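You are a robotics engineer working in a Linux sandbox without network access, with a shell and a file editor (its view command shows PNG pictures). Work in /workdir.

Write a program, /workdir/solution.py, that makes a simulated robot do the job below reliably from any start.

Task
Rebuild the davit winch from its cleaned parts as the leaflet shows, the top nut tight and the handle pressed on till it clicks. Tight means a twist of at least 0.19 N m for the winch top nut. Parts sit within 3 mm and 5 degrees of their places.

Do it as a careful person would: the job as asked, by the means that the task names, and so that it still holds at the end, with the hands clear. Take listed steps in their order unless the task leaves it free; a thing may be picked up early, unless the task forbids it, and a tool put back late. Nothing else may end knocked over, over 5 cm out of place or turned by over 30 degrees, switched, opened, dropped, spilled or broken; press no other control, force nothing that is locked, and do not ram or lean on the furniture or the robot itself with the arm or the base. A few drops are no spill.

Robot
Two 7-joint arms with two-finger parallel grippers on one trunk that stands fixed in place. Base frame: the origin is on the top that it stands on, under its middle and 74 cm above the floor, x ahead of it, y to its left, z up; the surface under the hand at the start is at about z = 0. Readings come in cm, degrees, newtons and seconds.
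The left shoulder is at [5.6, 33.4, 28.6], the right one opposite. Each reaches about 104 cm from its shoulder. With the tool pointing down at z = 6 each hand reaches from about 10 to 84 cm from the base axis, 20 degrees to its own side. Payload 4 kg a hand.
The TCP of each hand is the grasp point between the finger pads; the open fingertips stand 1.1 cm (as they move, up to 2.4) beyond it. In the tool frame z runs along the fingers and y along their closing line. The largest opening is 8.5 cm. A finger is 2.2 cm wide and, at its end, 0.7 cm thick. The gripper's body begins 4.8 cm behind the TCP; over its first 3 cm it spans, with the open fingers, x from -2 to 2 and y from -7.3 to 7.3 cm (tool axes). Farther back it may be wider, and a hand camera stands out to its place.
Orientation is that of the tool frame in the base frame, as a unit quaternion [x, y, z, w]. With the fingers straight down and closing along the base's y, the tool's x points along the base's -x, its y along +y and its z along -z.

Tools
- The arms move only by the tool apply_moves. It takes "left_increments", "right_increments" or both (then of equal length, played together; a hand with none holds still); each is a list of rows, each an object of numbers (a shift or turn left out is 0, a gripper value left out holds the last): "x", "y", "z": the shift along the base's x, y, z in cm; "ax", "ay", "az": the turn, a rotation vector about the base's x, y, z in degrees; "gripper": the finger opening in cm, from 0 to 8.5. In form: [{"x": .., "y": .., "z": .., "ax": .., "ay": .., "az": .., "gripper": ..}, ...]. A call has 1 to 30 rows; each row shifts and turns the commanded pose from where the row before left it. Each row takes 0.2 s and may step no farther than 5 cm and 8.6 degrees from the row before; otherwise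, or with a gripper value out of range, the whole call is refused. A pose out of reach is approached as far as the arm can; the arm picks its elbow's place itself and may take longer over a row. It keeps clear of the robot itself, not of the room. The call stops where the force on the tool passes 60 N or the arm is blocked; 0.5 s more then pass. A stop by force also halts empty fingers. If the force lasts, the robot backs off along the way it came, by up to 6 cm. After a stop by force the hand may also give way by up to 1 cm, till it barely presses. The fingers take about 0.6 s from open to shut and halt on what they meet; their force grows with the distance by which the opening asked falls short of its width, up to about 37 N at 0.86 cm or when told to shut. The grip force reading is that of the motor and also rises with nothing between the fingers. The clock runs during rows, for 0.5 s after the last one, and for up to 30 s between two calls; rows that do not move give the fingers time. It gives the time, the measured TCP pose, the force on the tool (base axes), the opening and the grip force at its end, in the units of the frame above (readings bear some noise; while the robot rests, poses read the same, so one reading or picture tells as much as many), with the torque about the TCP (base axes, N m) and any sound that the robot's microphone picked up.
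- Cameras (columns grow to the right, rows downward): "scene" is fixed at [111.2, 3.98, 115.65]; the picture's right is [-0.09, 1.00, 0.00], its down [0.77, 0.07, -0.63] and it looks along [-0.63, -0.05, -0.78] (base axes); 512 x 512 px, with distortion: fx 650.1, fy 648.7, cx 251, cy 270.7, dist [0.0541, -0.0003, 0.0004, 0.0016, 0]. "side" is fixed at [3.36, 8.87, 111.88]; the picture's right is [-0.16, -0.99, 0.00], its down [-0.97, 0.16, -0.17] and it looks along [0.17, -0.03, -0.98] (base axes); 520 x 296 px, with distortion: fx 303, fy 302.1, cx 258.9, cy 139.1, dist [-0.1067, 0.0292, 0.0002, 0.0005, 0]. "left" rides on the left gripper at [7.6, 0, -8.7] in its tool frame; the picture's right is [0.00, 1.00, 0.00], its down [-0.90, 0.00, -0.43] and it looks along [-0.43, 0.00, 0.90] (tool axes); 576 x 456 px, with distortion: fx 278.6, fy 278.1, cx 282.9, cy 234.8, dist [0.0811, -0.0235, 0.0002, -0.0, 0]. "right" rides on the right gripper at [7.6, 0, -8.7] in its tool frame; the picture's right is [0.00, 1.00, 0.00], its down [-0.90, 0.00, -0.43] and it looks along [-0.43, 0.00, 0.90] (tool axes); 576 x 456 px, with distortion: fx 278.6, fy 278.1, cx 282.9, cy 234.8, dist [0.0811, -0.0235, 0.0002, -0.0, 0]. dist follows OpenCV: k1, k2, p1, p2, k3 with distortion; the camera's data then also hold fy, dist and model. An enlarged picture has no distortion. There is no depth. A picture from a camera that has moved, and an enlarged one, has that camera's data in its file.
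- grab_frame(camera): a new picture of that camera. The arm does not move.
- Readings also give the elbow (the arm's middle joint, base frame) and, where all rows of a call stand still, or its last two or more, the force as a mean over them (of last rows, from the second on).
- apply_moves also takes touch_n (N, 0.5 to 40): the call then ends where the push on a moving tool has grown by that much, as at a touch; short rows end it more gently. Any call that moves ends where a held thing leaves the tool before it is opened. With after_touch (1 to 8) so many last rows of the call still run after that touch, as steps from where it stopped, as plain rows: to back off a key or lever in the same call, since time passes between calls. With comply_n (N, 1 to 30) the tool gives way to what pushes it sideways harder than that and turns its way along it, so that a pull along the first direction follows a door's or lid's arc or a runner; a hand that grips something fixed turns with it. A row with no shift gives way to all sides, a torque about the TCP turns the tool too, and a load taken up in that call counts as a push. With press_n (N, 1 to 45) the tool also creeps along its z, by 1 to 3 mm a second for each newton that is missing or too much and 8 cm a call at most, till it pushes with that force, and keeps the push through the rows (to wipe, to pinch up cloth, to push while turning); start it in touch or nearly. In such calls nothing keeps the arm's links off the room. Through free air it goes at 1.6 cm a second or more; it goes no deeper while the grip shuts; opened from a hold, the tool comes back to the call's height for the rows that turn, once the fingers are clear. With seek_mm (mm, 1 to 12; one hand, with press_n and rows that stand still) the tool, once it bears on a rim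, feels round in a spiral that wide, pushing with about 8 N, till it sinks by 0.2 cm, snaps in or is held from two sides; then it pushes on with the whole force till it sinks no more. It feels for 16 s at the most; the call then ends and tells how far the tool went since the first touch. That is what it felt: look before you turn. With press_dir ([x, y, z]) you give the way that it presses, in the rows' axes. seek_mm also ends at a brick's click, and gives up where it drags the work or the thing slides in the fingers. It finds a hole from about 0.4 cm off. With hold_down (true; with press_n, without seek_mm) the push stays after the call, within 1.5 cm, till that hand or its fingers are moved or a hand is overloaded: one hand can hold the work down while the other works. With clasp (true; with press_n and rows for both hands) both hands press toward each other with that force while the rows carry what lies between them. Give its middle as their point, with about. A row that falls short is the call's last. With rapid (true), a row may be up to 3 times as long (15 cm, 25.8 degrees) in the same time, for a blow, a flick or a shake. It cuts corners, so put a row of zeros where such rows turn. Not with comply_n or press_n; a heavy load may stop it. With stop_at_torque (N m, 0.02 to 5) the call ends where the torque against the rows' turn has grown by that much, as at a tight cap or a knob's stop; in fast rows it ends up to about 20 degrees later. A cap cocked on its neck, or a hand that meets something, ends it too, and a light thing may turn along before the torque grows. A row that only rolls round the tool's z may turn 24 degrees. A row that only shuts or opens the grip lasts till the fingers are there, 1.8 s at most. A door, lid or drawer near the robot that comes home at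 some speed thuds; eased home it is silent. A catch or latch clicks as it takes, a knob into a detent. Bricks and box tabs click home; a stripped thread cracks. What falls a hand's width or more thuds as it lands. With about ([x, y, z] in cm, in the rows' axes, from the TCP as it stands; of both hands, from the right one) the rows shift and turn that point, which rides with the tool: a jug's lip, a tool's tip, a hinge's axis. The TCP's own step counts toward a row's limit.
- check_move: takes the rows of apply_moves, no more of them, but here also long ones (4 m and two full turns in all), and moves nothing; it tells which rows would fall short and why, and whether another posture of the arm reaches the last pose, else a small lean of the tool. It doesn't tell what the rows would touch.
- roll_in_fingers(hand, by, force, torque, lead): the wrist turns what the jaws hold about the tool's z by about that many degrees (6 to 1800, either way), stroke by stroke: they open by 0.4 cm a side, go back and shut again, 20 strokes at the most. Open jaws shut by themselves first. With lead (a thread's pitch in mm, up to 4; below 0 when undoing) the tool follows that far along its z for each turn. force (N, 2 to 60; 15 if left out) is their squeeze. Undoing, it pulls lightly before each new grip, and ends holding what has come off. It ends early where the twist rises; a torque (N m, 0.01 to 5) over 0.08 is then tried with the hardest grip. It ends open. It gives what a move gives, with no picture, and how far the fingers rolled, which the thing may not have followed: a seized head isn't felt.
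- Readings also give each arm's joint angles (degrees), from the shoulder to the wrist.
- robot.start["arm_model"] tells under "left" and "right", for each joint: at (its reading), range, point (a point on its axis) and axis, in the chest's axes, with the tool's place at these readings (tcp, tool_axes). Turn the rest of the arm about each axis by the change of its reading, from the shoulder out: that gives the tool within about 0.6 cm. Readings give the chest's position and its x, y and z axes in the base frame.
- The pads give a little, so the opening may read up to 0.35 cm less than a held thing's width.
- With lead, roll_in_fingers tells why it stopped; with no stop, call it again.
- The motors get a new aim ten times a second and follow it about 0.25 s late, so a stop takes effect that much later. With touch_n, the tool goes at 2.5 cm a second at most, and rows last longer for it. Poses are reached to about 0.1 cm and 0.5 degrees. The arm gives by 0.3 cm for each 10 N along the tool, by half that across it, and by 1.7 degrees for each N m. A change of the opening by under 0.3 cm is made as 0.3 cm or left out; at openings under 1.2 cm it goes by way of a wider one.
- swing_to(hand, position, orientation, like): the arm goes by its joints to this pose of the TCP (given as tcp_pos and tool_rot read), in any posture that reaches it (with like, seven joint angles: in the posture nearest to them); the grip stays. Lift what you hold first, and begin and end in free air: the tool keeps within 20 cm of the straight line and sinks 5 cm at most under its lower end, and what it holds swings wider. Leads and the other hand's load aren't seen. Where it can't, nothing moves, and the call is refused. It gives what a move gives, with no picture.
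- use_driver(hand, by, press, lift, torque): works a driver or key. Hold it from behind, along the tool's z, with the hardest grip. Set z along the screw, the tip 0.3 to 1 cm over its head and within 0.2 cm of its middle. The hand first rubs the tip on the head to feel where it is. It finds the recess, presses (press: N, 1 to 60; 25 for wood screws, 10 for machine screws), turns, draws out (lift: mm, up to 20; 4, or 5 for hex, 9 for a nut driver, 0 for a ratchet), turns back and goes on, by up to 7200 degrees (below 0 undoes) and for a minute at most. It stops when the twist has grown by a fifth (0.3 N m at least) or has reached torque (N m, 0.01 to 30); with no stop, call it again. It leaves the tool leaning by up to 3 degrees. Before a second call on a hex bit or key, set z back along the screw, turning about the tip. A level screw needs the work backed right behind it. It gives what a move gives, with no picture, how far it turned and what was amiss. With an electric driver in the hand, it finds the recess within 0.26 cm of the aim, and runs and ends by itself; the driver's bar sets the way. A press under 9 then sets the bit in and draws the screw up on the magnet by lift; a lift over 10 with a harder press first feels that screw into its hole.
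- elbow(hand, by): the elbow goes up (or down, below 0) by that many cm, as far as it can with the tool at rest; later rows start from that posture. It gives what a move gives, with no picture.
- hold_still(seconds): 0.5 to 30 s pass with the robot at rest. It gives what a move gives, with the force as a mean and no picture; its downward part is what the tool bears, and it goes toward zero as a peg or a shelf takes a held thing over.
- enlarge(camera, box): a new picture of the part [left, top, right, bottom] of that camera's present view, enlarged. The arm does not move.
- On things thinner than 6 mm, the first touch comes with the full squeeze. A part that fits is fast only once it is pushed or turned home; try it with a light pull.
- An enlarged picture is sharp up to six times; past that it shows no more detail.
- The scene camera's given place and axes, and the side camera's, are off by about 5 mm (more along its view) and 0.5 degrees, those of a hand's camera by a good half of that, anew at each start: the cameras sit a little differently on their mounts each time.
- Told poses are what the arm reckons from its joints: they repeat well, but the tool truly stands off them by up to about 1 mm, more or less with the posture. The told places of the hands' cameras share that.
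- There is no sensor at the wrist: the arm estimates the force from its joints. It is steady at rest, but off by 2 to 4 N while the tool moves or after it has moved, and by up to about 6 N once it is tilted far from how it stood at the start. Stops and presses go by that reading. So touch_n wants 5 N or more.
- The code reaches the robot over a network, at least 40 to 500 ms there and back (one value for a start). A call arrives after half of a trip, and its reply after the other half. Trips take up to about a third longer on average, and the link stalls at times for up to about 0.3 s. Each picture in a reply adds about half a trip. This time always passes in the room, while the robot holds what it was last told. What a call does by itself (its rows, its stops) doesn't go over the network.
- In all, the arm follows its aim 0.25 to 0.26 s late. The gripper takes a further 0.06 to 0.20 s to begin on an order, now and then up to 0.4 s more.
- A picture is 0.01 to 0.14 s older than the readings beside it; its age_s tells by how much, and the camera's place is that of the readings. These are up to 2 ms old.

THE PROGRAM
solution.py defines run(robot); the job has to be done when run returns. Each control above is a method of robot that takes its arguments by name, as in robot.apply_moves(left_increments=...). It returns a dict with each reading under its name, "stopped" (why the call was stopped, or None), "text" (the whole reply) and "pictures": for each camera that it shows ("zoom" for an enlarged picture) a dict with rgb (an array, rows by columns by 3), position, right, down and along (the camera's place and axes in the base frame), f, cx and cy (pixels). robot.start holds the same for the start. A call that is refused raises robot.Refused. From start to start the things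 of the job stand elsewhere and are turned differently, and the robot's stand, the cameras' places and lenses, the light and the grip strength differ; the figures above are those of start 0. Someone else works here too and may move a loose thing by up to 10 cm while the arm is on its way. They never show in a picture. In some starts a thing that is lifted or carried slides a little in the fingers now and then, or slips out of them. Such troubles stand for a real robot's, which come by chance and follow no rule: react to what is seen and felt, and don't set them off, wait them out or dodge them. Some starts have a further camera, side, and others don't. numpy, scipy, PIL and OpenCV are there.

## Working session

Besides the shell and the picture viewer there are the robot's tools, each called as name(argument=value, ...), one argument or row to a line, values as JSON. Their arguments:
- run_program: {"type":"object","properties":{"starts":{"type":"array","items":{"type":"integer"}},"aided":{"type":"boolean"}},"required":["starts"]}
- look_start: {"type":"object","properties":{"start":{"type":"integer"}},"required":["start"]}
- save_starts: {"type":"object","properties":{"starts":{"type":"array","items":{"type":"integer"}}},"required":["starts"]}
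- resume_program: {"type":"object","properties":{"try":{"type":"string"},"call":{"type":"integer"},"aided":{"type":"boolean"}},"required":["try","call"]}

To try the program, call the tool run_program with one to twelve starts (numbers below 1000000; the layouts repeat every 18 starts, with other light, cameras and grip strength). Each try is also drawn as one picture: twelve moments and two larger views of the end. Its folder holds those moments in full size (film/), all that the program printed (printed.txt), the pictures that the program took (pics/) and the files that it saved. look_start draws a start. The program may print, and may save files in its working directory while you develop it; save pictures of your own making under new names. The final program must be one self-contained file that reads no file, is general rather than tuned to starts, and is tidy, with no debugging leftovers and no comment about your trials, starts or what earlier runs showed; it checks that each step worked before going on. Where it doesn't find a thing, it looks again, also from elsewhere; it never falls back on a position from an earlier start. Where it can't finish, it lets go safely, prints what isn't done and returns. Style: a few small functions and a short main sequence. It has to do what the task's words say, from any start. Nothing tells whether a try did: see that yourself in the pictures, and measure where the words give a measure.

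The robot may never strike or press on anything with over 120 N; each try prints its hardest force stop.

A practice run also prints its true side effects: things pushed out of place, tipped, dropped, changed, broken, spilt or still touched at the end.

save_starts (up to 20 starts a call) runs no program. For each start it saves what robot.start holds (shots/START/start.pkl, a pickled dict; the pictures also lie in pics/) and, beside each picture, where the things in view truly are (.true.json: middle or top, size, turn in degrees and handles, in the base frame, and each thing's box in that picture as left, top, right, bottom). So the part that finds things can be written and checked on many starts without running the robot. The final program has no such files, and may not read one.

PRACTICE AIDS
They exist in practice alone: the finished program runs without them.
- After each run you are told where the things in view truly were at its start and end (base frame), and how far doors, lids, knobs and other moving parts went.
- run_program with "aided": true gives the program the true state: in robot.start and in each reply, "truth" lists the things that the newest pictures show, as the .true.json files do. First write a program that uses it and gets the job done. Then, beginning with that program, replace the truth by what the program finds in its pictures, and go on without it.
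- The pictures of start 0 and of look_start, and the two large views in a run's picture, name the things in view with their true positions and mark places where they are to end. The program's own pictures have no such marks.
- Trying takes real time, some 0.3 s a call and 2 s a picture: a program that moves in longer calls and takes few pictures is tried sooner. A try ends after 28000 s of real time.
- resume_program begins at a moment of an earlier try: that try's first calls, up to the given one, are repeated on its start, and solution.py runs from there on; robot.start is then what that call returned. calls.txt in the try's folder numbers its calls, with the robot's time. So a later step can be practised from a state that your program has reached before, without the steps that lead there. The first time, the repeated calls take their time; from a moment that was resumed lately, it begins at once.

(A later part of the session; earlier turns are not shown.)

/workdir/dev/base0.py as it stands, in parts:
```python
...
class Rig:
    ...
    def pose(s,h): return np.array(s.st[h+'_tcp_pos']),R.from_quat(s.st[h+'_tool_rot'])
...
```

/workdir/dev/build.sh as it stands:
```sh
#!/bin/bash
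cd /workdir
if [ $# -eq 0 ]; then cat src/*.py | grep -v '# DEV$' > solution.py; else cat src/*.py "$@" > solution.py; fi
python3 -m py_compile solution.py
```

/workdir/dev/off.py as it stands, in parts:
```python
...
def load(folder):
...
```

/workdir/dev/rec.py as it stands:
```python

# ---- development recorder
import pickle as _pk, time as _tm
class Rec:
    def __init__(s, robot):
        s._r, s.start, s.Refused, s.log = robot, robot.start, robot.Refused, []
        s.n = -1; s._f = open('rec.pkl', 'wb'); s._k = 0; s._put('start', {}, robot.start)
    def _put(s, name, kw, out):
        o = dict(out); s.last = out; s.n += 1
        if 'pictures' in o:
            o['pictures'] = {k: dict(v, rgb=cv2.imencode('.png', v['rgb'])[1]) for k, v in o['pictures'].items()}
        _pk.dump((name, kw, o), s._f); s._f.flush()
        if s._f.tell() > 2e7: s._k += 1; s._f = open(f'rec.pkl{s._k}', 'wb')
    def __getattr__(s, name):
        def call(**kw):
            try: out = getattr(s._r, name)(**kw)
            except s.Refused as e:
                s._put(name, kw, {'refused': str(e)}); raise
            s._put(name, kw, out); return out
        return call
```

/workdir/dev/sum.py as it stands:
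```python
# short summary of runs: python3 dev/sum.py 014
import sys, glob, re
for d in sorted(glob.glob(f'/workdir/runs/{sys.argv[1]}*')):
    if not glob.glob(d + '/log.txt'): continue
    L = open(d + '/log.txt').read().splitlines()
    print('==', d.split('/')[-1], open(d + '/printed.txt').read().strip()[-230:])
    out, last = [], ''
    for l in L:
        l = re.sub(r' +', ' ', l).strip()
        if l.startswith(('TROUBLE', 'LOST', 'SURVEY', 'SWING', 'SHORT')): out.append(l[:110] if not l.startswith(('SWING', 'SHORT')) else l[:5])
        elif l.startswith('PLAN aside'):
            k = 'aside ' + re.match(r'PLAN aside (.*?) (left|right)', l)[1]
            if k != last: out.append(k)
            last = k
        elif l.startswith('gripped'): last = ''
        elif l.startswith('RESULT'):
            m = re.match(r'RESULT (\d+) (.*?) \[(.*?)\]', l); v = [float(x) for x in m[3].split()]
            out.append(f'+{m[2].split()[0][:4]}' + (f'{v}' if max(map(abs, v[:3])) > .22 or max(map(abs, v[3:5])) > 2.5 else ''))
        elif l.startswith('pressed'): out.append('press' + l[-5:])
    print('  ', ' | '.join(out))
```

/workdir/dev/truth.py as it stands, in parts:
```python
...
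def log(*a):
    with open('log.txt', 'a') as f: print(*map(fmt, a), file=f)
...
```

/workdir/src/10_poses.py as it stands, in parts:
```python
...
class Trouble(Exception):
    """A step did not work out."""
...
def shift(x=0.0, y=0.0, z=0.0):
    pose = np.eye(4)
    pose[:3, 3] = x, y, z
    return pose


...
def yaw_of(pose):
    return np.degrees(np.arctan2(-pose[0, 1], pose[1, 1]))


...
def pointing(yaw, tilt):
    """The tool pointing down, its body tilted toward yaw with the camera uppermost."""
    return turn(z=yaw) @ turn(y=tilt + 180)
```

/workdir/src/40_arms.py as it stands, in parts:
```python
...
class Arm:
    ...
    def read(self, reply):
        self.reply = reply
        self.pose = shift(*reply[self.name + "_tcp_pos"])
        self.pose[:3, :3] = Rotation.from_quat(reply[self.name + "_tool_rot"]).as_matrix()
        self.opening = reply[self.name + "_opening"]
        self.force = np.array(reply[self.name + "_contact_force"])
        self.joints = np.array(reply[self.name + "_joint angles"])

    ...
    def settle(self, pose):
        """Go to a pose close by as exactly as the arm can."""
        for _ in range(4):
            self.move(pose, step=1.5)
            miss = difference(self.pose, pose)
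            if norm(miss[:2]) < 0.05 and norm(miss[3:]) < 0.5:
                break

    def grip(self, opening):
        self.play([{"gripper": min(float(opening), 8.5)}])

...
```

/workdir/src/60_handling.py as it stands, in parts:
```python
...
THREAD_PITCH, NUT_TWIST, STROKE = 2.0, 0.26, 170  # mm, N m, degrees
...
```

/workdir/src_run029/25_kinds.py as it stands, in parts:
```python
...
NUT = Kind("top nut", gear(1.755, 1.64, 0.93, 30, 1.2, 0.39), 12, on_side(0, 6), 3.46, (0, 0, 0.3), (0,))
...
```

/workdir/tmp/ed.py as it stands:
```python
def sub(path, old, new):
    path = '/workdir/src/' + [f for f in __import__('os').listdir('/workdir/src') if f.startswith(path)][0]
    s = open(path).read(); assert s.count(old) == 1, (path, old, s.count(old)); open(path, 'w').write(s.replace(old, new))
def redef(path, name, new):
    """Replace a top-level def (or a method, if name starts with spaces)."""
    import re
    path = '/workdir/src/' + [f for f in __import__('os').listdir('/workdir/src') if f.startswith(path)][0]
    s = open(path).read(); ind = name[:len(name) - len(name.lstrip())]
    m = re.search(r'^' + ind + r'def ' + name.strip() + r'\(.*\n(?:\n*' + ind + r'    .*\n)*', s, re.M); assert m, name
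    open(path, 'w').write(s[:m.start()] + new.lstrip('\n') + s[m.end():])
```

run_program(
  starts=[64,67],
)

```text
start 64: the program ran to its end; ended at 488 s after 214 calls; force stops 0; side effects: none; picture: runs/030_start64/film.png
truly, at the start (base frame, cm): large winch gear middle [30.8, 36.5, 1.9], turned 112.0 degrees; small winch gear middle [16.4, 40.0, 0.7], turned 154.0 degrees; small winch gear middle [30.0, 43.8, 1.9], turned 23.0 degrees; small winch gear middle [16.2, 8.7, 0.7], turned 39.0 degrees; gear carrier middle [44.1, 22.9, 2.2], turned -78.0 degrees; winch pawl middle [33.7, 21.2, 1.9], turned -20.0 degrees; winch pawl middle [19.5, 39.2, 2.2], turned -147.0 degrees; winch pawl middle [16.7, 19.0, 0.7], turned -125.0 degrees; roller bearing middle [41.0, 36.3, 2.5], turned 141.0 degrees; bearing spacer middle [38.6, 40.4, 2.0], turned -90.0 degrees; roller bearing middle [46.9, 39.1, 2.5], turned 86.0 degrees; winch drum middle [43.1, -12.6, 6.4], turned -90.0 degrees; winch top plate middle [45.6, -25.6, 2.3], turned -90.0 degrees; winch top nut middle [55.0, -27.2, 0.6], turned -4.0 degrees; winch handle middle [25.6, -16.1, 4.9], turned -90.0 degrees; winch pedestal middle [35.6, 6.4, 9.1], turned -90.0 degrees
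truly, at the end (base frame, cm): large winch gear middle [30.8, 36.5, 1.9], turned 112.0 degrees; small winch gear middle [16.4, 40.0, 0.7], turned 154.0 degrees; small winch gear middle [30.0, 43.8, 1.9], turned 23.0 degrees; small winch gear middle [16.2, 8.7, 0.7], turned 39.0 degrees; gear carrier middle [44.1, 22.9, 2.2], turned -78.0 degrees; winch pawl middle [33.7, 21.2, 1.9], turned -20.0 degrees; winch pawl middle [19.5, 39.2, 2.2], turned -147.0 degrees; winch pawl middle [16.7, 19.0, 0.7], turned -125.0 degrees; roller bearing middle [41.0, 36.3, 2.5], turned 141.0 degrees; bearing spacer middle [38.6, 40.4, 2.0], turned -90.0 degrees; roller bearing middle [46.9, 39.1, 2.5], turned 86.0 degrees; winch drum middle [43.1, -12.6, 6.4], turned -90.0 degrees; winch top plate middle [35.6, 6.4, 13.9], turned -90.0 degrees; winch top nut middle [35.6, 6.4, 14.7], turned -56.0 degrees; winch handle middle [25.6, -16.1, 4.9], turned -90.0 degrees; winch pedestal middle [35.6, 6.4, 9.1], turned -90.0 degrees
truly, parts that move: watermaker seacock turns from 0 (shut) to 90 (open) degrees: -0 at the start, -0 to -0 on the way, -0 at the end
RESULT 124 top plate [  0.02   0.04   0.01  -0.1   -0.   179.85] None
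  rolled 146 266.20 [  0.08  -0.03  -0.08   0.32  -0.06 -50.04] 5.04 [ 83.1  38.   50.6  90.  -31.4  66.7 -75.6] 170.00 3 None 
  rolled 150 281.40 [   0.14   -0.07   -0.01    0.1     0.14 -169.98] 5.00 [ 71.3  33.2  29.4  89.2 -17.6  62.2 -96.7] 170.00 2 None 
  rolled 156 298.20 [   0.15   -0.05   -0.03    0.2    -0.33 -169.92] 4.92 [ 64.4  32.1  18.1  88.8 -10.7  60.9 -97.7] 170.00 2 None 
  rolled 160 313.60 [   0.17   -0.11    0.03   -0.3     0.17 -170.03] 5.04 [ 60.7  31.8  12.8  88.7  -7.9  60.5 -94.9] 170.00 2 None 
  rolled 164 329.00 [   0.21   -0.13   -0.06   -0.15    0.08 -169.87] 5.08 [ 59.6  31.8  11.1  88.9  -6.9  60.  -90.7] 170.00 2 None 
  rolled 170 345.80 [   0.21   -0.1     0.05    0.08   -0.23 -170.  ] 5.08 [ 58.9  31.8   9.6  88.7  -5.6  60.1 -86.9] 170.00 2 None 
  rolled 176 362.90 [   0.24   -0.14   -0.02   -0.18    0.45 -170.09] 5.00 [ 58.   31.8   8.7  89.1  -5.7  59.4 -84.8] 170.00 2 None 
  rolled 182 379.70 [   0.25   -0.17    0.04   -0.18    0.45 -170.16] 5.08 [ 57.9  31.8   8.6  89.1  -5.7  59.4 -85. ] 170.00 2 None 
  rolled 185 394.40 [   0.21   -0.1    -0.15    0.22    0.09 -169.85] 5.08 [ 58.4  32.    8.8  89.3  -5.3  59.  -85.5] 170.00 2 None 
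  rolled 189 409.80 [   0.17   -0.08   -0.08   -0.07   -0.16 -170.28] 4.92 [ 58.2  32.1   8.6  89.2  -5.3  59.2 -85.3] 170.00 2 None 
  rolled 195 426.60 [   0.19   -0.12    0.      0.61    0.11 -170.3 ] 5.08 [ 58.4  31.9   8.7  89.6  -5.   58.6 -85.5] 170.00 2 None 
  rolled 199 442.00 [   0.23   -0.1    -0.06   -0.07   -0.16 -170.14] 5.08 [ 58.1  32.2   8.5  89.3  -5.2  59.  -84.9] 170.00 2 None 
  rolled 203 465.40 [   0.13   -0.03   -0.03    0.05    0.12 -110.8 ] 4.92 [ 48.5  32.6  -6.7  89.    4.2  58.6 -33.9] 135.00 3 the twist at the wrist rose to the torque asked for 
  rolled 209 483.80 [-0.1   0.14  0.01 -0.15 -0.07 -1.66] 4.92 [ 31.1  37.7 -36.8  88.   24.5  62.6  66. ] 0.00 2 the twist at the wrist rose to the torque asked for 
RESULT 214 top nut [  0.07  -0.09   0.    -0.04   0.04 176.03] None

start 67: the program ran to its end; ended at 521 s after 220 calls; force stops 0; side effects: none; picture: runs/030_start67/film.png
truly, at the start (base frame, cm): large winch gear middle [10.6, 6.7, 0.7], turned 122.0 degrees; small winch gear middle [27.3, 32.3, 1.9], turned 115.0 degrees; small winch gear middle [10.9, 23.1, 0.7], turned -80.0 degrees; small winch gear middle [16.0, 29.9, 1.9], turned 129.0 degrees; gear carrier middle [40.5, 17.1, 2.2], turned -87.0 degrees; winch pawl middle [28.7, 11.2, 1.9], turned -20.0 degrees; winch pawl middle [20.2, 34.7, 1.9], turned 10.0 degrees; winch pawl middle [15.8, 19.5, 1.9], turned -145.0 degrees; roller bearing middle [35.0, 28.5, 2.5], turned 153.0 degrees; bearing spacer middle [35.0, 32.5, 2.0], turned 8.0 degrees; roller bearing middle [42.0, 33.8, 2.5], turned 1.0 degrees; winch drum middle [38.1, -22.6, 6.4], turned -90.0 degrees; winch top plate middle [40.6, -35.6, 2.3], turned -90.0 degrees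; winch top nut middle [30.6, -30.5, 1.8], turned 75.0 degrees; winch handle middle [20.6, -26.1, 4.9], turned -90.0 degrees; winch pedestal middle [30.6, -3.6, 9.1], turned -90.0 degrees
truly, at the end (base frame, cm): large winch gear middle [10.6, 6.7, 0.7], turned 122.0 degrees; small winch gear middle [27.3, 32.3, 1.9], turned 115.0 degrees; small winch gear middle [10.9, 23.1, 0.7], turned -80.0 degrees; small winch gear middle [16.0, 29.9, 1.9], turned 129.0 degrees; gear carrier middle [40.5, 17.1, 2.2], turned -87.0 degrees; winch pawl middle [28.7, 11.2, 1.9], turned -20.0 degrees; winch pawl middle [20.2, 34.7, 1.9], turned 10.0 degrees; winch pawl middle [15.8, 19.6, 1.9], turned -145.0 degrees; roller bearing middle [35.0, 28.5, 2.5], turned 153.0 degrees; bearing spacer middle [35.0, 32.5, 2.0], turned 8.0 degrees; roller bearing middle [42.0, 33.8, 2.5], turned 1.0 degrees; winch drum middle [38.1, -22.6, 6.4], turned -90.0 degrees; winch top plate middle [30.6, -3.6, 13.9], turned -90.0 degrees; winch top nut middle [30.6, -3.6, 14.7], turned 31.0 degrees; winch handle middle [20.6, -26.1, 4.9], turned -90.0 degrees; winch pedestal middle [30.6, -3.6, 9.1], turned -90.0 degrees
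truly, parts that move: watermaker pressure knob turns from 0 (shut) to 180 (open) degrees: 0 at the start, 0 to 0 on the way, 0 at the end
RESULT 122 top plate [-0.08 -0.02  0.01 -0.09 -0.06 -0.36] None
  rolled 148 284.40 [   0.18   -0.7    -0.19   -1.47    1.2  -170.38] 4.91 [ 24.8  35.4 -48.7  96.3  28.9  62.3 171.6] 170.00 2 None 
  rolled 152 300.90 [   0.13   -0.55   -0.09    0.13   -0.11 -169.91] 5.04 [ 23.5  35.7 -51.3  97.3  31.1  62.2 164.3] 170.00 2 None 
  rolled 158 318.70 [   0.22   -0.63   -0.06    1.44    0.2  -170.1 ] 5.08 [ 20.5  39.1 -58.7  97.2  37.5  65.2 153.7] 170.00 2 None 
  rolled 164 336.60 [   0.13   -0.5    -0.11   -0.47   -0.09 -170.01] 5.08 [ 18.5  41.  -61.9  97.2  38.9  66.3 147.7] 170.00 2 None 
  rolled 170 354.20 [   0.23   -0.55   -0.      0.09    0.15 -170.34] 5.08 [ 18.6  41.2 -62.2  97.1  39.4  66.7 142.6] 170.00 2 None 
  rolled 175 371.00 [   0.19   -0.47   -0.09    0.28   -0.55 -169.88] 5.04 [ 18.7  40.4 -61.1  97.9  38.8  65.2 138. ] 170.00 2 None 
  rolled 178 386.10 [   0.2    -0.46   -0.01    0.08    0.15 -170.17] 4.91 [ 19.4  40.1 -59.9  97.5  37.9  65.2 134. ] 170.00 2 None 
  rolled 184 404.50 [   0.22   -0.43   -0.07    0.37    0.39 -169.96] 5.04 [ 20.2  39.6 -58.6  97.5  37.3  64.8 129.5] 170.00 2 None 
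  rolled 190 422.30 [   0.15   -0.39   -0.04    0.32   -0.13 -170.18] 5.08 [ 20.4  38.9 -57.5  98.   36.5  63.7 125.2] 170.00 2 None 
  rolled 196 440.00 [   0.22   -0.39   -0.07    0.01    0.54 -170.1 ] 5.08 [ 21.1  38.8 -56.3  97.6  35.7  63.7 121.2] 170.00 2 None 
  rolled 202 457.70 [   0.22   -0.38   -0.03    0.05    0.16 -170.16] 5.08 [ 21.4  38.2 -55.2  97.8  34.9  62.9 117.1] 170.00 2 None 
  rolled 208 475.40 [   0.19   -0.35   -0.      0.46    0.41 -170.21] 5.04 [ 22.3  37.7 -53.9  97.9  34.2  62.6 112.8] 170.00 2 None 
  rolled 211 498.10 [   0.03   -0.28    0.05    0.36   -0.22 -108.66] 4.91 [ 31.6  31.3 -36.6  98.9  22.   57.   57.3] 135.00 3 the twist at the wrist rose to the torque asked for 
  rolled 215 515.90 [ 0.04 -0.29  0.01 -0.24  0.1  -1.49] 5.08 [ 55.1  26.3  -0.9  99.9   0.3  53.6 -63.3] 1.00 2 the twist at the wrist rose to the torque asked for 
RESULT 220 top nut [-0.02  0.03  0.02 -0.04  0.12 -0.38] None
```

```bash
cd /workdir && cat > tmp/e7.py <<'EOF'
exec(open('/workdir/tmp/ed.py').read())
redef('60', 'screw_down', '''
def screw_down(arm, seat):
    """Turn the nut down its thread until a fresh grip with the full twist moves it no more.

    After each stroke the hand turns back, and is set level with the nut again.
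    """
    nut, height = (arm.pose @ arm.load.pose)[:3, 3], arm.pose[2, 3]
    lowest = height - nut[2] + seat[2, 3] + 0.1
    for _ in range(30):
        arm.read(arm.robot.roll_in_fingers(hand=arm.name, by=STROKE, lead=THREAD_PITCH, torque=NUT_TWIST))
        log('  rolled', arm.robot.n, arm.pose[:3, 3] - (*nut[:2], height), arm.opening, arm.joints[6], arm.reply['fingers rolled'], arm.reply['stopped'], arm.reply.get('heard', ''))  # DEV
        rolled = arm.reply["fingers rolled"]
        if "torque" in (arm.reply["stopped"] or "") and rolled < 20 and arm.opening > NUT.width:
            return
        height = max(lowest, height - rolled * THREAD_PITCH / 3600)
        back = np.clip(arm.side * arm.joints[6] + STROKE / 2, 0, 175)
        arm.grip(NUT.width + 1.5)
        arm.settle(shift(*nut[:2], height) @ pointing(yaw_of(arm.pose) + back, 0))
    raise Trouble("the top nut does not get tight")
''')
EOF
python3 tmp/e7.py; sed -i "s/        elif l.startswith('pressed')/        elif l.startswith('rolled') and 'None' not in l: out.append(l[:70])\n        elif l.startswith('pressed')/" dev/sum.py; dev/build.sh dev/rec.py dev/truth.py
```

```text
(no output)
```

run_program(
  starts=[63,68,69,70,71,72],
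)

```text
start 63: the program ran to its end; ended at 1459 s after 664 calls; force stops 0; side effects: none; picture: runs/031_start63/film.png
truly, at the start (base frame, cm): large winch gear middle [15.9, 18.7, 0.7], turned -124.0 degrees; small winch gear middle [25.3, 39.4, 1.9], turned 89.0 degrees; small winch gear middle [16.3, 31.8, 0.7], turned -92.0 degrees; small winch gear middle [29.9, 36.8, 1.9], turned -166.0 degrees; gear carrier middle [44.1, 22.9, 2.2], turned -78.0 degrees; winch pawl middle [33.7, 21.2, 1.9], turned -20.0 degrees; winch pawl middle [24.1, 43.7, 1.9], turned -36.0 degrees; winch pawl middle [17.0, 25.1, 0.7], turned 69.0 degrees; roller bearing middle [45.6, 33.4, 2.5], turned -90.0 degrees; bearing spacer middle [35.1, 43.0, 2.0], turned 14.0 degrees; roller bearing middle [47.6, 43.8, 2.5], turned 57.0 degrees; winch drum middle [43.1, -12.6, 6.4], turned -90.0 degrees; winch top plate middle [45.6, -25.6, 2.3], turned -90.0 degrees; winch top nut middle [37.6, -25.6, 1.8], turned 159.0 degrees; winch handle middle [25.6, -16.1, 4.9], turned -90.0 degrees; winch pedestal middle [35.6, 6.4, 9.1], turned -90.0 degrees
truly, at the end (base frame, cm): large winch gear middle [35.6, 6.4, 3.9], turned -164.0 degrees; small winch gear middle [38.8, 6.4, 3.9], turned 116.0 degrees; small winch gear middle [34.0, 3.6, 3.9], turned 145.0 degrees; small winch gear middle [33.9, 9.2, 3.9], turned -4.0 degrees; gear carrier middle [35.6, 6.4, 5.6], turned -90.0 degrees; winch pawl middle [37.3, 9.2, 5.8], turned 152.0 degrees; winch pawl middle [32.3, 6.5, 5.8], turned -89.0 degrees; winch pawl middle [37.2, 3.5, 5.8], turned 31.0 degrees; roller bearing middle [35.6, 6.5, 7.8], turned -90.0 degrees; bearing spacer middle [35.6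, 6.4, 9.9], turned 15.0 degrees; roller bearing middle [35.6, 6.5, 12.0], turned 67.0 degrees; winch drum middle [35.6, 6.5, 8.4], turned -91.0 degrees; winch top plate middle [35.6, 6.4, 13.9], turned -90.0 degrees; winch top nut middle [35.6, 6.4, 14.7], turned 118.0 degrees; winch handle middle [35.6, -1.1, 19.2], turned -90.0 degrees
The winch is rebuilt: the top nut is tight and the handle has clicked.

start 68: the program ran to its end; ended at 1368 s after 640 calls; force stops 0; side effects: none; picture: runs/031_start68/film.png
truly, at the start (base frame, cm): large winch gear middle [16.3, 34.1, 0.7], turned 20.0 degrees; small winch gear middle [29.9, 36.1, 1.9], turned 125.0 degrees; small winch gear middle [23.7, 30.6, 1.9], turned -87.0 degrees; small winch gear middle [15.6, 5.1, 0.7], turned -133.0 degrees; gear carrier middle [44.3, 17.2, 2.2], turned -113.0 degrees; winch pawl middle [45.4, 8.5, 1.9], turned -146.0 degrees; winch pawl middle [16.3, 20.5, 0.7], turned -31.0 degrees; winch pawl middle [23.5, 23.1, 1.9], turned 159.0 degrees; roller bearing middle [46.0, 27.0, 2.5], turned -90.0 degrees; bearing spacer middle [39.9, 36.7, 2.0], turned -54.0 degrees; roller bearing middle [45.8, 33.5, 2.5], turned -4.0 degrees; winch drum middle [44.4, -19.0, 6.4], turned -90.0 degrees; winch top plate middle [45.6, -32.0, 2.5], turned -90.0 degrees; winch top nut middle [34.9, -33.6, 1.8], turned -86.0 degrees; winch handle middle [15.8, -5.5, 1.3], turned 91.0 degrees; winch pedestal middle [37.0, 0.0, 9.1], turned -90.0 degrees
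truly, at the end (base frame, cm): large winch gear middle [37.0, 0.1, 3.9], turned 24.0 degrees; small winch gear middle [40.3, 0.0, 3.9], turned 93.0 degrees; small winch gear middle [35.4, 2.8, 3.9], turned 108.0 degrees; small winch gear middle [35.4, -2.8, 3.9], turned -169.0 degrees; gear carrier middle [37.0, 0.0, 5.6], turned -90.0 degrees; winch pawl middle [38.6, -2.9, 5.8], turned 31.0 degrees; winch pawl middle [33.7, 0.1, 5.8], turned -90.0 degrees; winch pawl middle [38.8, 2.8, 5.8], turned 150.0 degrees; roller bearing middle [37.0, 0.0, 7.8], turned -91.0 degrees; bearing spacer middle [37.1, 0.0, 9.9], turned -52.0 degrees; roller bearing middle [37.1, 0.0, 12.0], turned -8.0 degrees; winch drum middle [37.1, 0.0, 8.4], turned -87.0 degrees; winch top plate middle [37.0, 0.0, 13.9], turned -90.0 degrees; winch top nut middle [37.0, 0.0, 14.7], turned -139.0 degrees; winch handle middle [37.0, -7.5, 19.2], turned -90.0 degrees
The winch is rebuilt: the top nut is tight and the handle has clicked.

start 69: the program ran to its end; ended at 1454 s after 677 calls; force stops 0; side effects: none; picture: runs/031_start69/film.png
truly, at the start (base frame, cm): large winch gear middle [25.6, 15.4, 1.9], turned -90.0 degrees; small winch gear middle [16.7, 23.9, 0.7], turned 160.0 degrees; small winch gear middle [31.0, 38.4, 1.9], turned -117.0 degrees; small winch gear middle [22.1, 32.2, 1.9], turned 8.0 degrees; gear carrier middle [43.2, 20.4, 2.2], turned 31.0 degrees; winch pawl middle [47.2, -2.3, 1.9], turned -59.0 degrees; winch pawl middle [19.2, 36.9, 2.2], turned -148.0 degrees; winch pawl middle [22.8, 37.8, 1.9], turned -118.0 degrees; roller bearing middle [48.4, 30.7, 2.5], turned 5.0 degrees; bearing spacer middle [50.4, 34.8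, 2.0], turned -91.0 degrees; roller bearing middle [42.7, 30.5, 2.5], turned -67.0 degrees; winch drum middle [43.1, -17.6, 6.4], turned -90.0 degrees; winch top plate middle [45.6, -30.6, 2.3], turned -90.0 degrees; winch top nut middle [34.7, -40.7, 0.6], turned -7.0 degrees; winch handle middle [25.6, -21.1, 4.9], turned -90.0 degrees; winch pedestal middle [35.6, 1.4, 9.1], turned -90.0 degrees
truly, at the end (base frame, cm): large winch gear middle [35.6, 1.4, 3.9], turned -106.0 degrees; small winch gear middle [34.0, -1.4, 3.9], turned 146.0 degrees; small winch gear middle [34.0, 4.3, 3.9], turned 153.0 degrees; small winch gear middle [38.8, 1.4, 3.9], turned 3.0 degrees; gear carrier middle [35.6, 1.4, 5.6], turned 30.0 degrees; roller bearing middle [35.6, 1.5, 12.0], turned 8.0 degrees; bearing spacer middle [35.6, 1.4, 9.9], turned -120.0 degrees; roller bearing middle [35.6, 1.4, 7.8], turned -82.0 degrees; winch drum middle [35.7, 1.5, 8.4], turned -84.0 degrees; winch top plate middle [35.5, 1.4, 13.9], turned -89.0 degrees; winch top nut middle [35.6, 1.4, 14.7], turned -52.0 degrees; winch handle middle [35.6, -6.1, 19.2], turned -90.0 degrees
truly, parts that move: watermaker seacock turns from 0 (shut) to 90 (open) degrees: -0 at the start, -0 to -0 on the way, -0 at the end
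The winch is rebuilt: the top nut is tight and the handle has clicked.

start 70: the program ran to its end; ended at 1215 s after 581 calls; force stops 0; side effects: none; picture: runs/031_start70/film.png
truly, at the start (base frame, cm): large winch gear middle [25.6, 15.4, 1.9], turned -90.0 degrees; small winch gear middle [26.9, 34.8, 1.9], turned 86.0 degrees; small winch gear middle [23.4, 33.4, 1.9], turned -130.0 degrees; gear carrier middle [44.1, 17.9, 2.2], turned -78.0 degrees; winch pawl middle [43.6, -6.3, 1.9], turned 96.0 degrees; winch pawl middle [16.8, 27.9, 0.7], turned 93.0 degrees; winch pawl middle [28.8, 29.6, 1.9], turned 84.0 degrees; roller bearing middle [42.4, 31.9, 2.5], turned 17.0 degrees; bearing spacer middle [36.7, 35.9, 2.0], turned -164.0 degrees; roller bearing middle [55.1, 33.2, 1.3], turned 46.0 degrees; winch drum middle [43.1, -17.6, 6.4], turned -90.0 degrees; winch top plate middle [45.6, -30.6, 2.3], turned -90.0 degrees; winch top nut middle [37.1, -30.6, 1.8], turned -90.0 degrees; winch handle middle [25.6, -21.1, 4.9], turned -90.0 degrees; winch pedestal middle [35.6, 1.4, 9.1], turned -90.0 degrees; winch work board middle [35.6, 1.4, 1.4], turned -90.0 degrees
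truly, at the end (base frame, cm): large winch gear middle [35.6, 1.3, 3.9], turned -113.0 degrees; small winch gear middle [34.0, -1.5, 3.9], turned 55.0 degrees; small winch gear middle [34.0, 4.1, 3.9], turned 105.0 degrees; gear carrier middle [35.6, 1.3, 5.6], turned -90.0 degrees; winch pawl middle [37.3, 4.1, 5.8], turned 150.0 degrees; roller bearing middle [35.6, 1.3, 7.8], turned 15.0 degrees; bearing spacer middle [35.6, 1.4, 9.9], turned -165.0 degrees; roller bearing middle [35.6, 1.3, 12.0], turned 45.0 degrees; winch drum middle [35.6, 1.3, 8.4], turned -93.0 degrees; winch top plate middle [35.5, 1.4, 13.9], turned -89.0 degrees; winch top nut middle [35.6, 1.4, 14.7], turned -135.0 degrees; winch handle middle [35.6, -6.1, 19.2], turned -90.0 degrees
The winch is rebuilt: the top nut is tight and the handle has clicked.

start 71: the program ran to its end; ended at 1712 s after 839 calls; force stops 0; side effects: none; picture: runs/031_start71/film.png
truly, at the start (base frame, cm): large winch gear middle [25.6, 15.4, 1.9], turned -90.0 degrees; small winch gear middle [20.9, 35.3, 1.9], turned -168.0 degrees; small winch gear middle [32.2, 38.9, 1.9], turned 90.0 degrees; small winch gear middle [16.2, 7.2, 0.7], turned 146.0 degrees; gear carrier middle [44.1, 17.9, 2.2], turned -78.0 degrees; winch pawl middle [49.2, 3.6, 1.9], turned 33.0 degrees; winch pawl middle [29.6, 29.2, 1.9], turned 178.0 degrees; winch pawl middle [22.0, 31.3, 1.9], turned -85.0 degrees; roller bearing middle [47.7, 28.8, 2.5], turned 178.0 degrees; bearing spacer middle [37.5, 35.3, 2.0], turned -91.0 degrees; roller bearing middle [55.4, 38.3, 1.3], turned -156.0 degrees; winch drum middle [43.1, -17.6, 6.4], turned -90.0 degrees; winch top plate middle [45.6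, -30.6, 2.3], turned -90.0 degrees; winch top nut middle [37.1, -25.0, 1.8], turned -29.0 degrees; winch handle middle [25.6, -21.1, 4.9], turned -90.0 degrees; winch pedestal middle [35.6, 1.4, 9.1], turned -90.0 degrees
truly, at the end (base frame, cm): large winch gear middle [35.6, 1.5, 3.9], turned -105.0 degrees; small winch gear middle [34.0, 4.2, 3.9], turned -27.0 degrees; small winch gear middle [38.8, 1.4, 3.9], turned 161.0 degrees; small winch gear middle [33.9, -1.4, 3.9], turned 34.0 degrees; gear carrier middle [35.6, 1.4, 5.6], turned -90.0 degrees; winch pawl middle [32.3, 1.5, 5.8], turned -89.0 degrees; winch pawl middle [37.3, 4.2, 5.8], turned 150.0 degrees; winch pawl middle [37.2, -1.5, 5.8], turned 30.0 degrees; roller bearing middle [35.6, 1.4, 7.8], turned 180.0 degrees; bearing spacer middle [35.6, 1.4, 9.9], turned -90.0 degrees; roller bearing middle [35.6, 1.4, 12.0], turned 156.0 degrees; winch drum middle [35.6, 1.5, 8.4], turned -89.0 degrees; winch top plate middle [35.6, 1.4, 13.9], turned -91.0 degrees; winch top nut middle [35.6, 1.4, 14.7], turned -78.0 degrees; winch handle middle [35.6, -6.1, 19.2], turned -90.0 degrees
The winch is rebuilt: the top nut is tight and the handle has clicked.

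start 72: the program ran to its end; ended at 1542 s after 700 calls; force stops 0; side effects: none; picture: runs/031_start72/film.png
truly, at the start (base frame, cm): large winch gear middle [25.6, 5.4, 1.9], turned -90.0 degrees; small winch gear middle [35.0, 21.1, 1.9], turned 118.0 degrees; small winch gear middle [15.6, 21.4, 0.7], turned 147.0 degrees; small winch gear middle [22.8, 28.5, 1.9], turned 144.0 degrees; gear carrier middle [44.1, 7.9, 2.2], turned -78.0 degrees; winch pawl middle [45.1, -1.4, 1.9], turned -6.0 degrees; winch pawl middle [30.0, 28.1, 1.7], turned -146.0 degrees; winch pawl middle [23.6, 17.9, 1.9], turned 79.0 degrees; roller bearing middle [46.6, 18.6, 2.5], turned -19.0 degrees; bearing spacer middle [33.3, 27.1, 2.0], turned -143.0 degrees; roller bearing middle [46.5, 25.1, 2.5], turned -15.0 degrees; winch drum middle [43.1, -27.6, 6.4], turned -90.0 degrees; winch top plate middle [45.6, -40.6, 2.3], turned -90.0 degrees; winch top nut middle [36.0, -40.6, 1.8], turned 14.0 degrees; winch handle middle [25.6, -31.1, 4.9], turned -90.0 degrees; winch pedestal middle [35.6, -8.6, 9.1], turned -90.0 degrees
truly, at the end (base frame, cm): large winch gear middle [35.6, -8.6, 3.9], turned 38.0 degrees; small winch gear middle [34.0, -5.8, 3.9], turned 41.0 degrees; small winch gear middle [34.0, -11.4, 3.9], turned 33.0 degrees; small winch gear middle [38.8, -8.6, 3.9], turned 93.0 degrees; gear carrier middle [35.6, -8.6, 5.6], turned -90.0 degrees; winch pawl middle [32.3, -8.5, 5.8], turned -91.0 degrees; winch pawl middle [37.2, -11.5, 5.8], turned 30.0 degrees; winch pawl middle [37.4, -5.8, 5.8], turned 150.0 degrees; roller bearing middle [35.6, -8.6, 12.0], turned -24.0 degrees; bearing spacer middle [35.6, -8.6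, 9.9], turned -142.0 degrees; roller bearing middle [35.6, -8.6, 7.8], turned -15.0 degrees; winch drum middle [35.7, -8.5, 8.4], turned -91.0 degrees; winch top plate middle [35.6, -8.6, 13.9], turned -90.0 degrees; winch top nut middle [35.6, -8.6, 14.7], turned -43.0 degrees; winch handle middle [35.6, -16.1, 19.2], turned -90.0 degrees
The winch is rebuilt: the top nut is tight and the handle has clicked.
```

```bash
cd /workdir; cp -r src src_run031; python3 dev/sum.py 031
```

```text
== 031_start63 The winch is rebuilt: the top nut is tight and the handle has clicked.
   SURVEY 15 lacks [] call 95 | aside large gear | TROUBLE the large gear is not in the fingers call 106 | aside large gear | TROUBLE the large gear is not in the fingers call 131 | +larg | +smal | +smal | SHORT | +smal | +carr | +pawl | aside pawl | SHORT | +pawl | aside pawl | TROUBLE the pawl is not in the fingers call 377 | SHORT | +pawl | SHORT | +bear | +spac | +bear | +drum | +top | rolled 622 [ 0.07 -0.04 -0.14] 4.87 -67.30 135.00 the twist at the wri | rolled 625 [ 0.04 -0.06 0.07] 5.00 60.90 2.00 the twist at the wrist r | +top | +hand | pressFalse | press True
== 031_start68 The winch is rebuilt: the top nut is tight and the handle has clicked.
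   SURVEY 15 lacks ['top plate'] call 92 | +larg | +smal | +smal | +smal | +carr | +pawl | +pawl | aside pawl | +pawl | +bear | +spac | +bear | +drum | +top | rolled 585 [-0. -0.03 -0.12] 4.99 25.30 1.00 the twist at the wrist ro | +top | aside handle | +hand | pressFalse | press True
== 031_start69 The winch is rebuilt: the top nut is tight and the handle has clicked.
   SURVEY 15 lacks [] call 94 | +larg | +smal | +smal | aside small gear | +smal | +carr | +pawl | aside pawl | +pawl | aside pawl | aside pawl | TROUBLE the pawl is not in the fingers call 364 | +pawl | +bear | +spac | +bear | +drum | +top | rolled 636 [-0.02 -0.06 -0.04] 5.08 63.00 1.00 the twist at the wrist  | +top | +hand | pressFalse | press True
== 031_start70 The winch is rebuilt: the top nut is tight and the handle has clicked.
   SURVEY 15 lacks [] call 94 | +larg | +smal | +smal | +smal | +carr | +pawl | +pawl | aside pawl | +pawl | +bear | +spac | +bear | +drum | +top | rolled 539 [-0.04 0.08 -0.05] 5.01 53.00 1.00 the twist at the wrist r | +top | +hand[0.11, -0.23, 0.0, 0.01, -0.01, 0.62] | press True
== 031_start71 The winch is rebuilt: the top nut is tight and the handle has clicked.
   SURVEY 15 lacks [] call 91 | +larg | +smal | +smal | +smal | +carr | +pawl | +pawl | aside pawl | +pawl | +bear | +spac | TROUBLE the bearing is not in the fingers call 399 | TROUBLE no bearing is within reach call 441 | aside bearing | +bear | +drum | +top | rolled 668 [-0.03 -0.01 -0.03] 5.12 -101.60 144.00 the twist at the wr | rolled 671 [-0.04 0.02 0.02] 5.06 47.90 1.00 the twist at the wrist ro | +top | LOST the handle is not in the fingers call 691 [35.06 -5.88 28.99] | TROUBLE the handle is not where it should be call 698 | aside handle | +hand | pressFalse | press True
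== 031_start72 The winch is rebuilt: the top nut is tight and the handle has clicked.
   SURVEY 14 lacks ['pawl', 'handle'] call 97 | +larg | TROUBLE the small gear is not in the fingers call 136 | +smal | +smal | +smal | +carr | +pawl | aside pawl | +pawl | aside pawl | aside pawl | +pawl | +bear | SHORT | +spac | +bear | +drum | +top | rolled 603 [-0.08 0.03 -0.01] 5.01 63.20 2.00 the twist at the wrist r | +top | aside handle | +hand | press True
```

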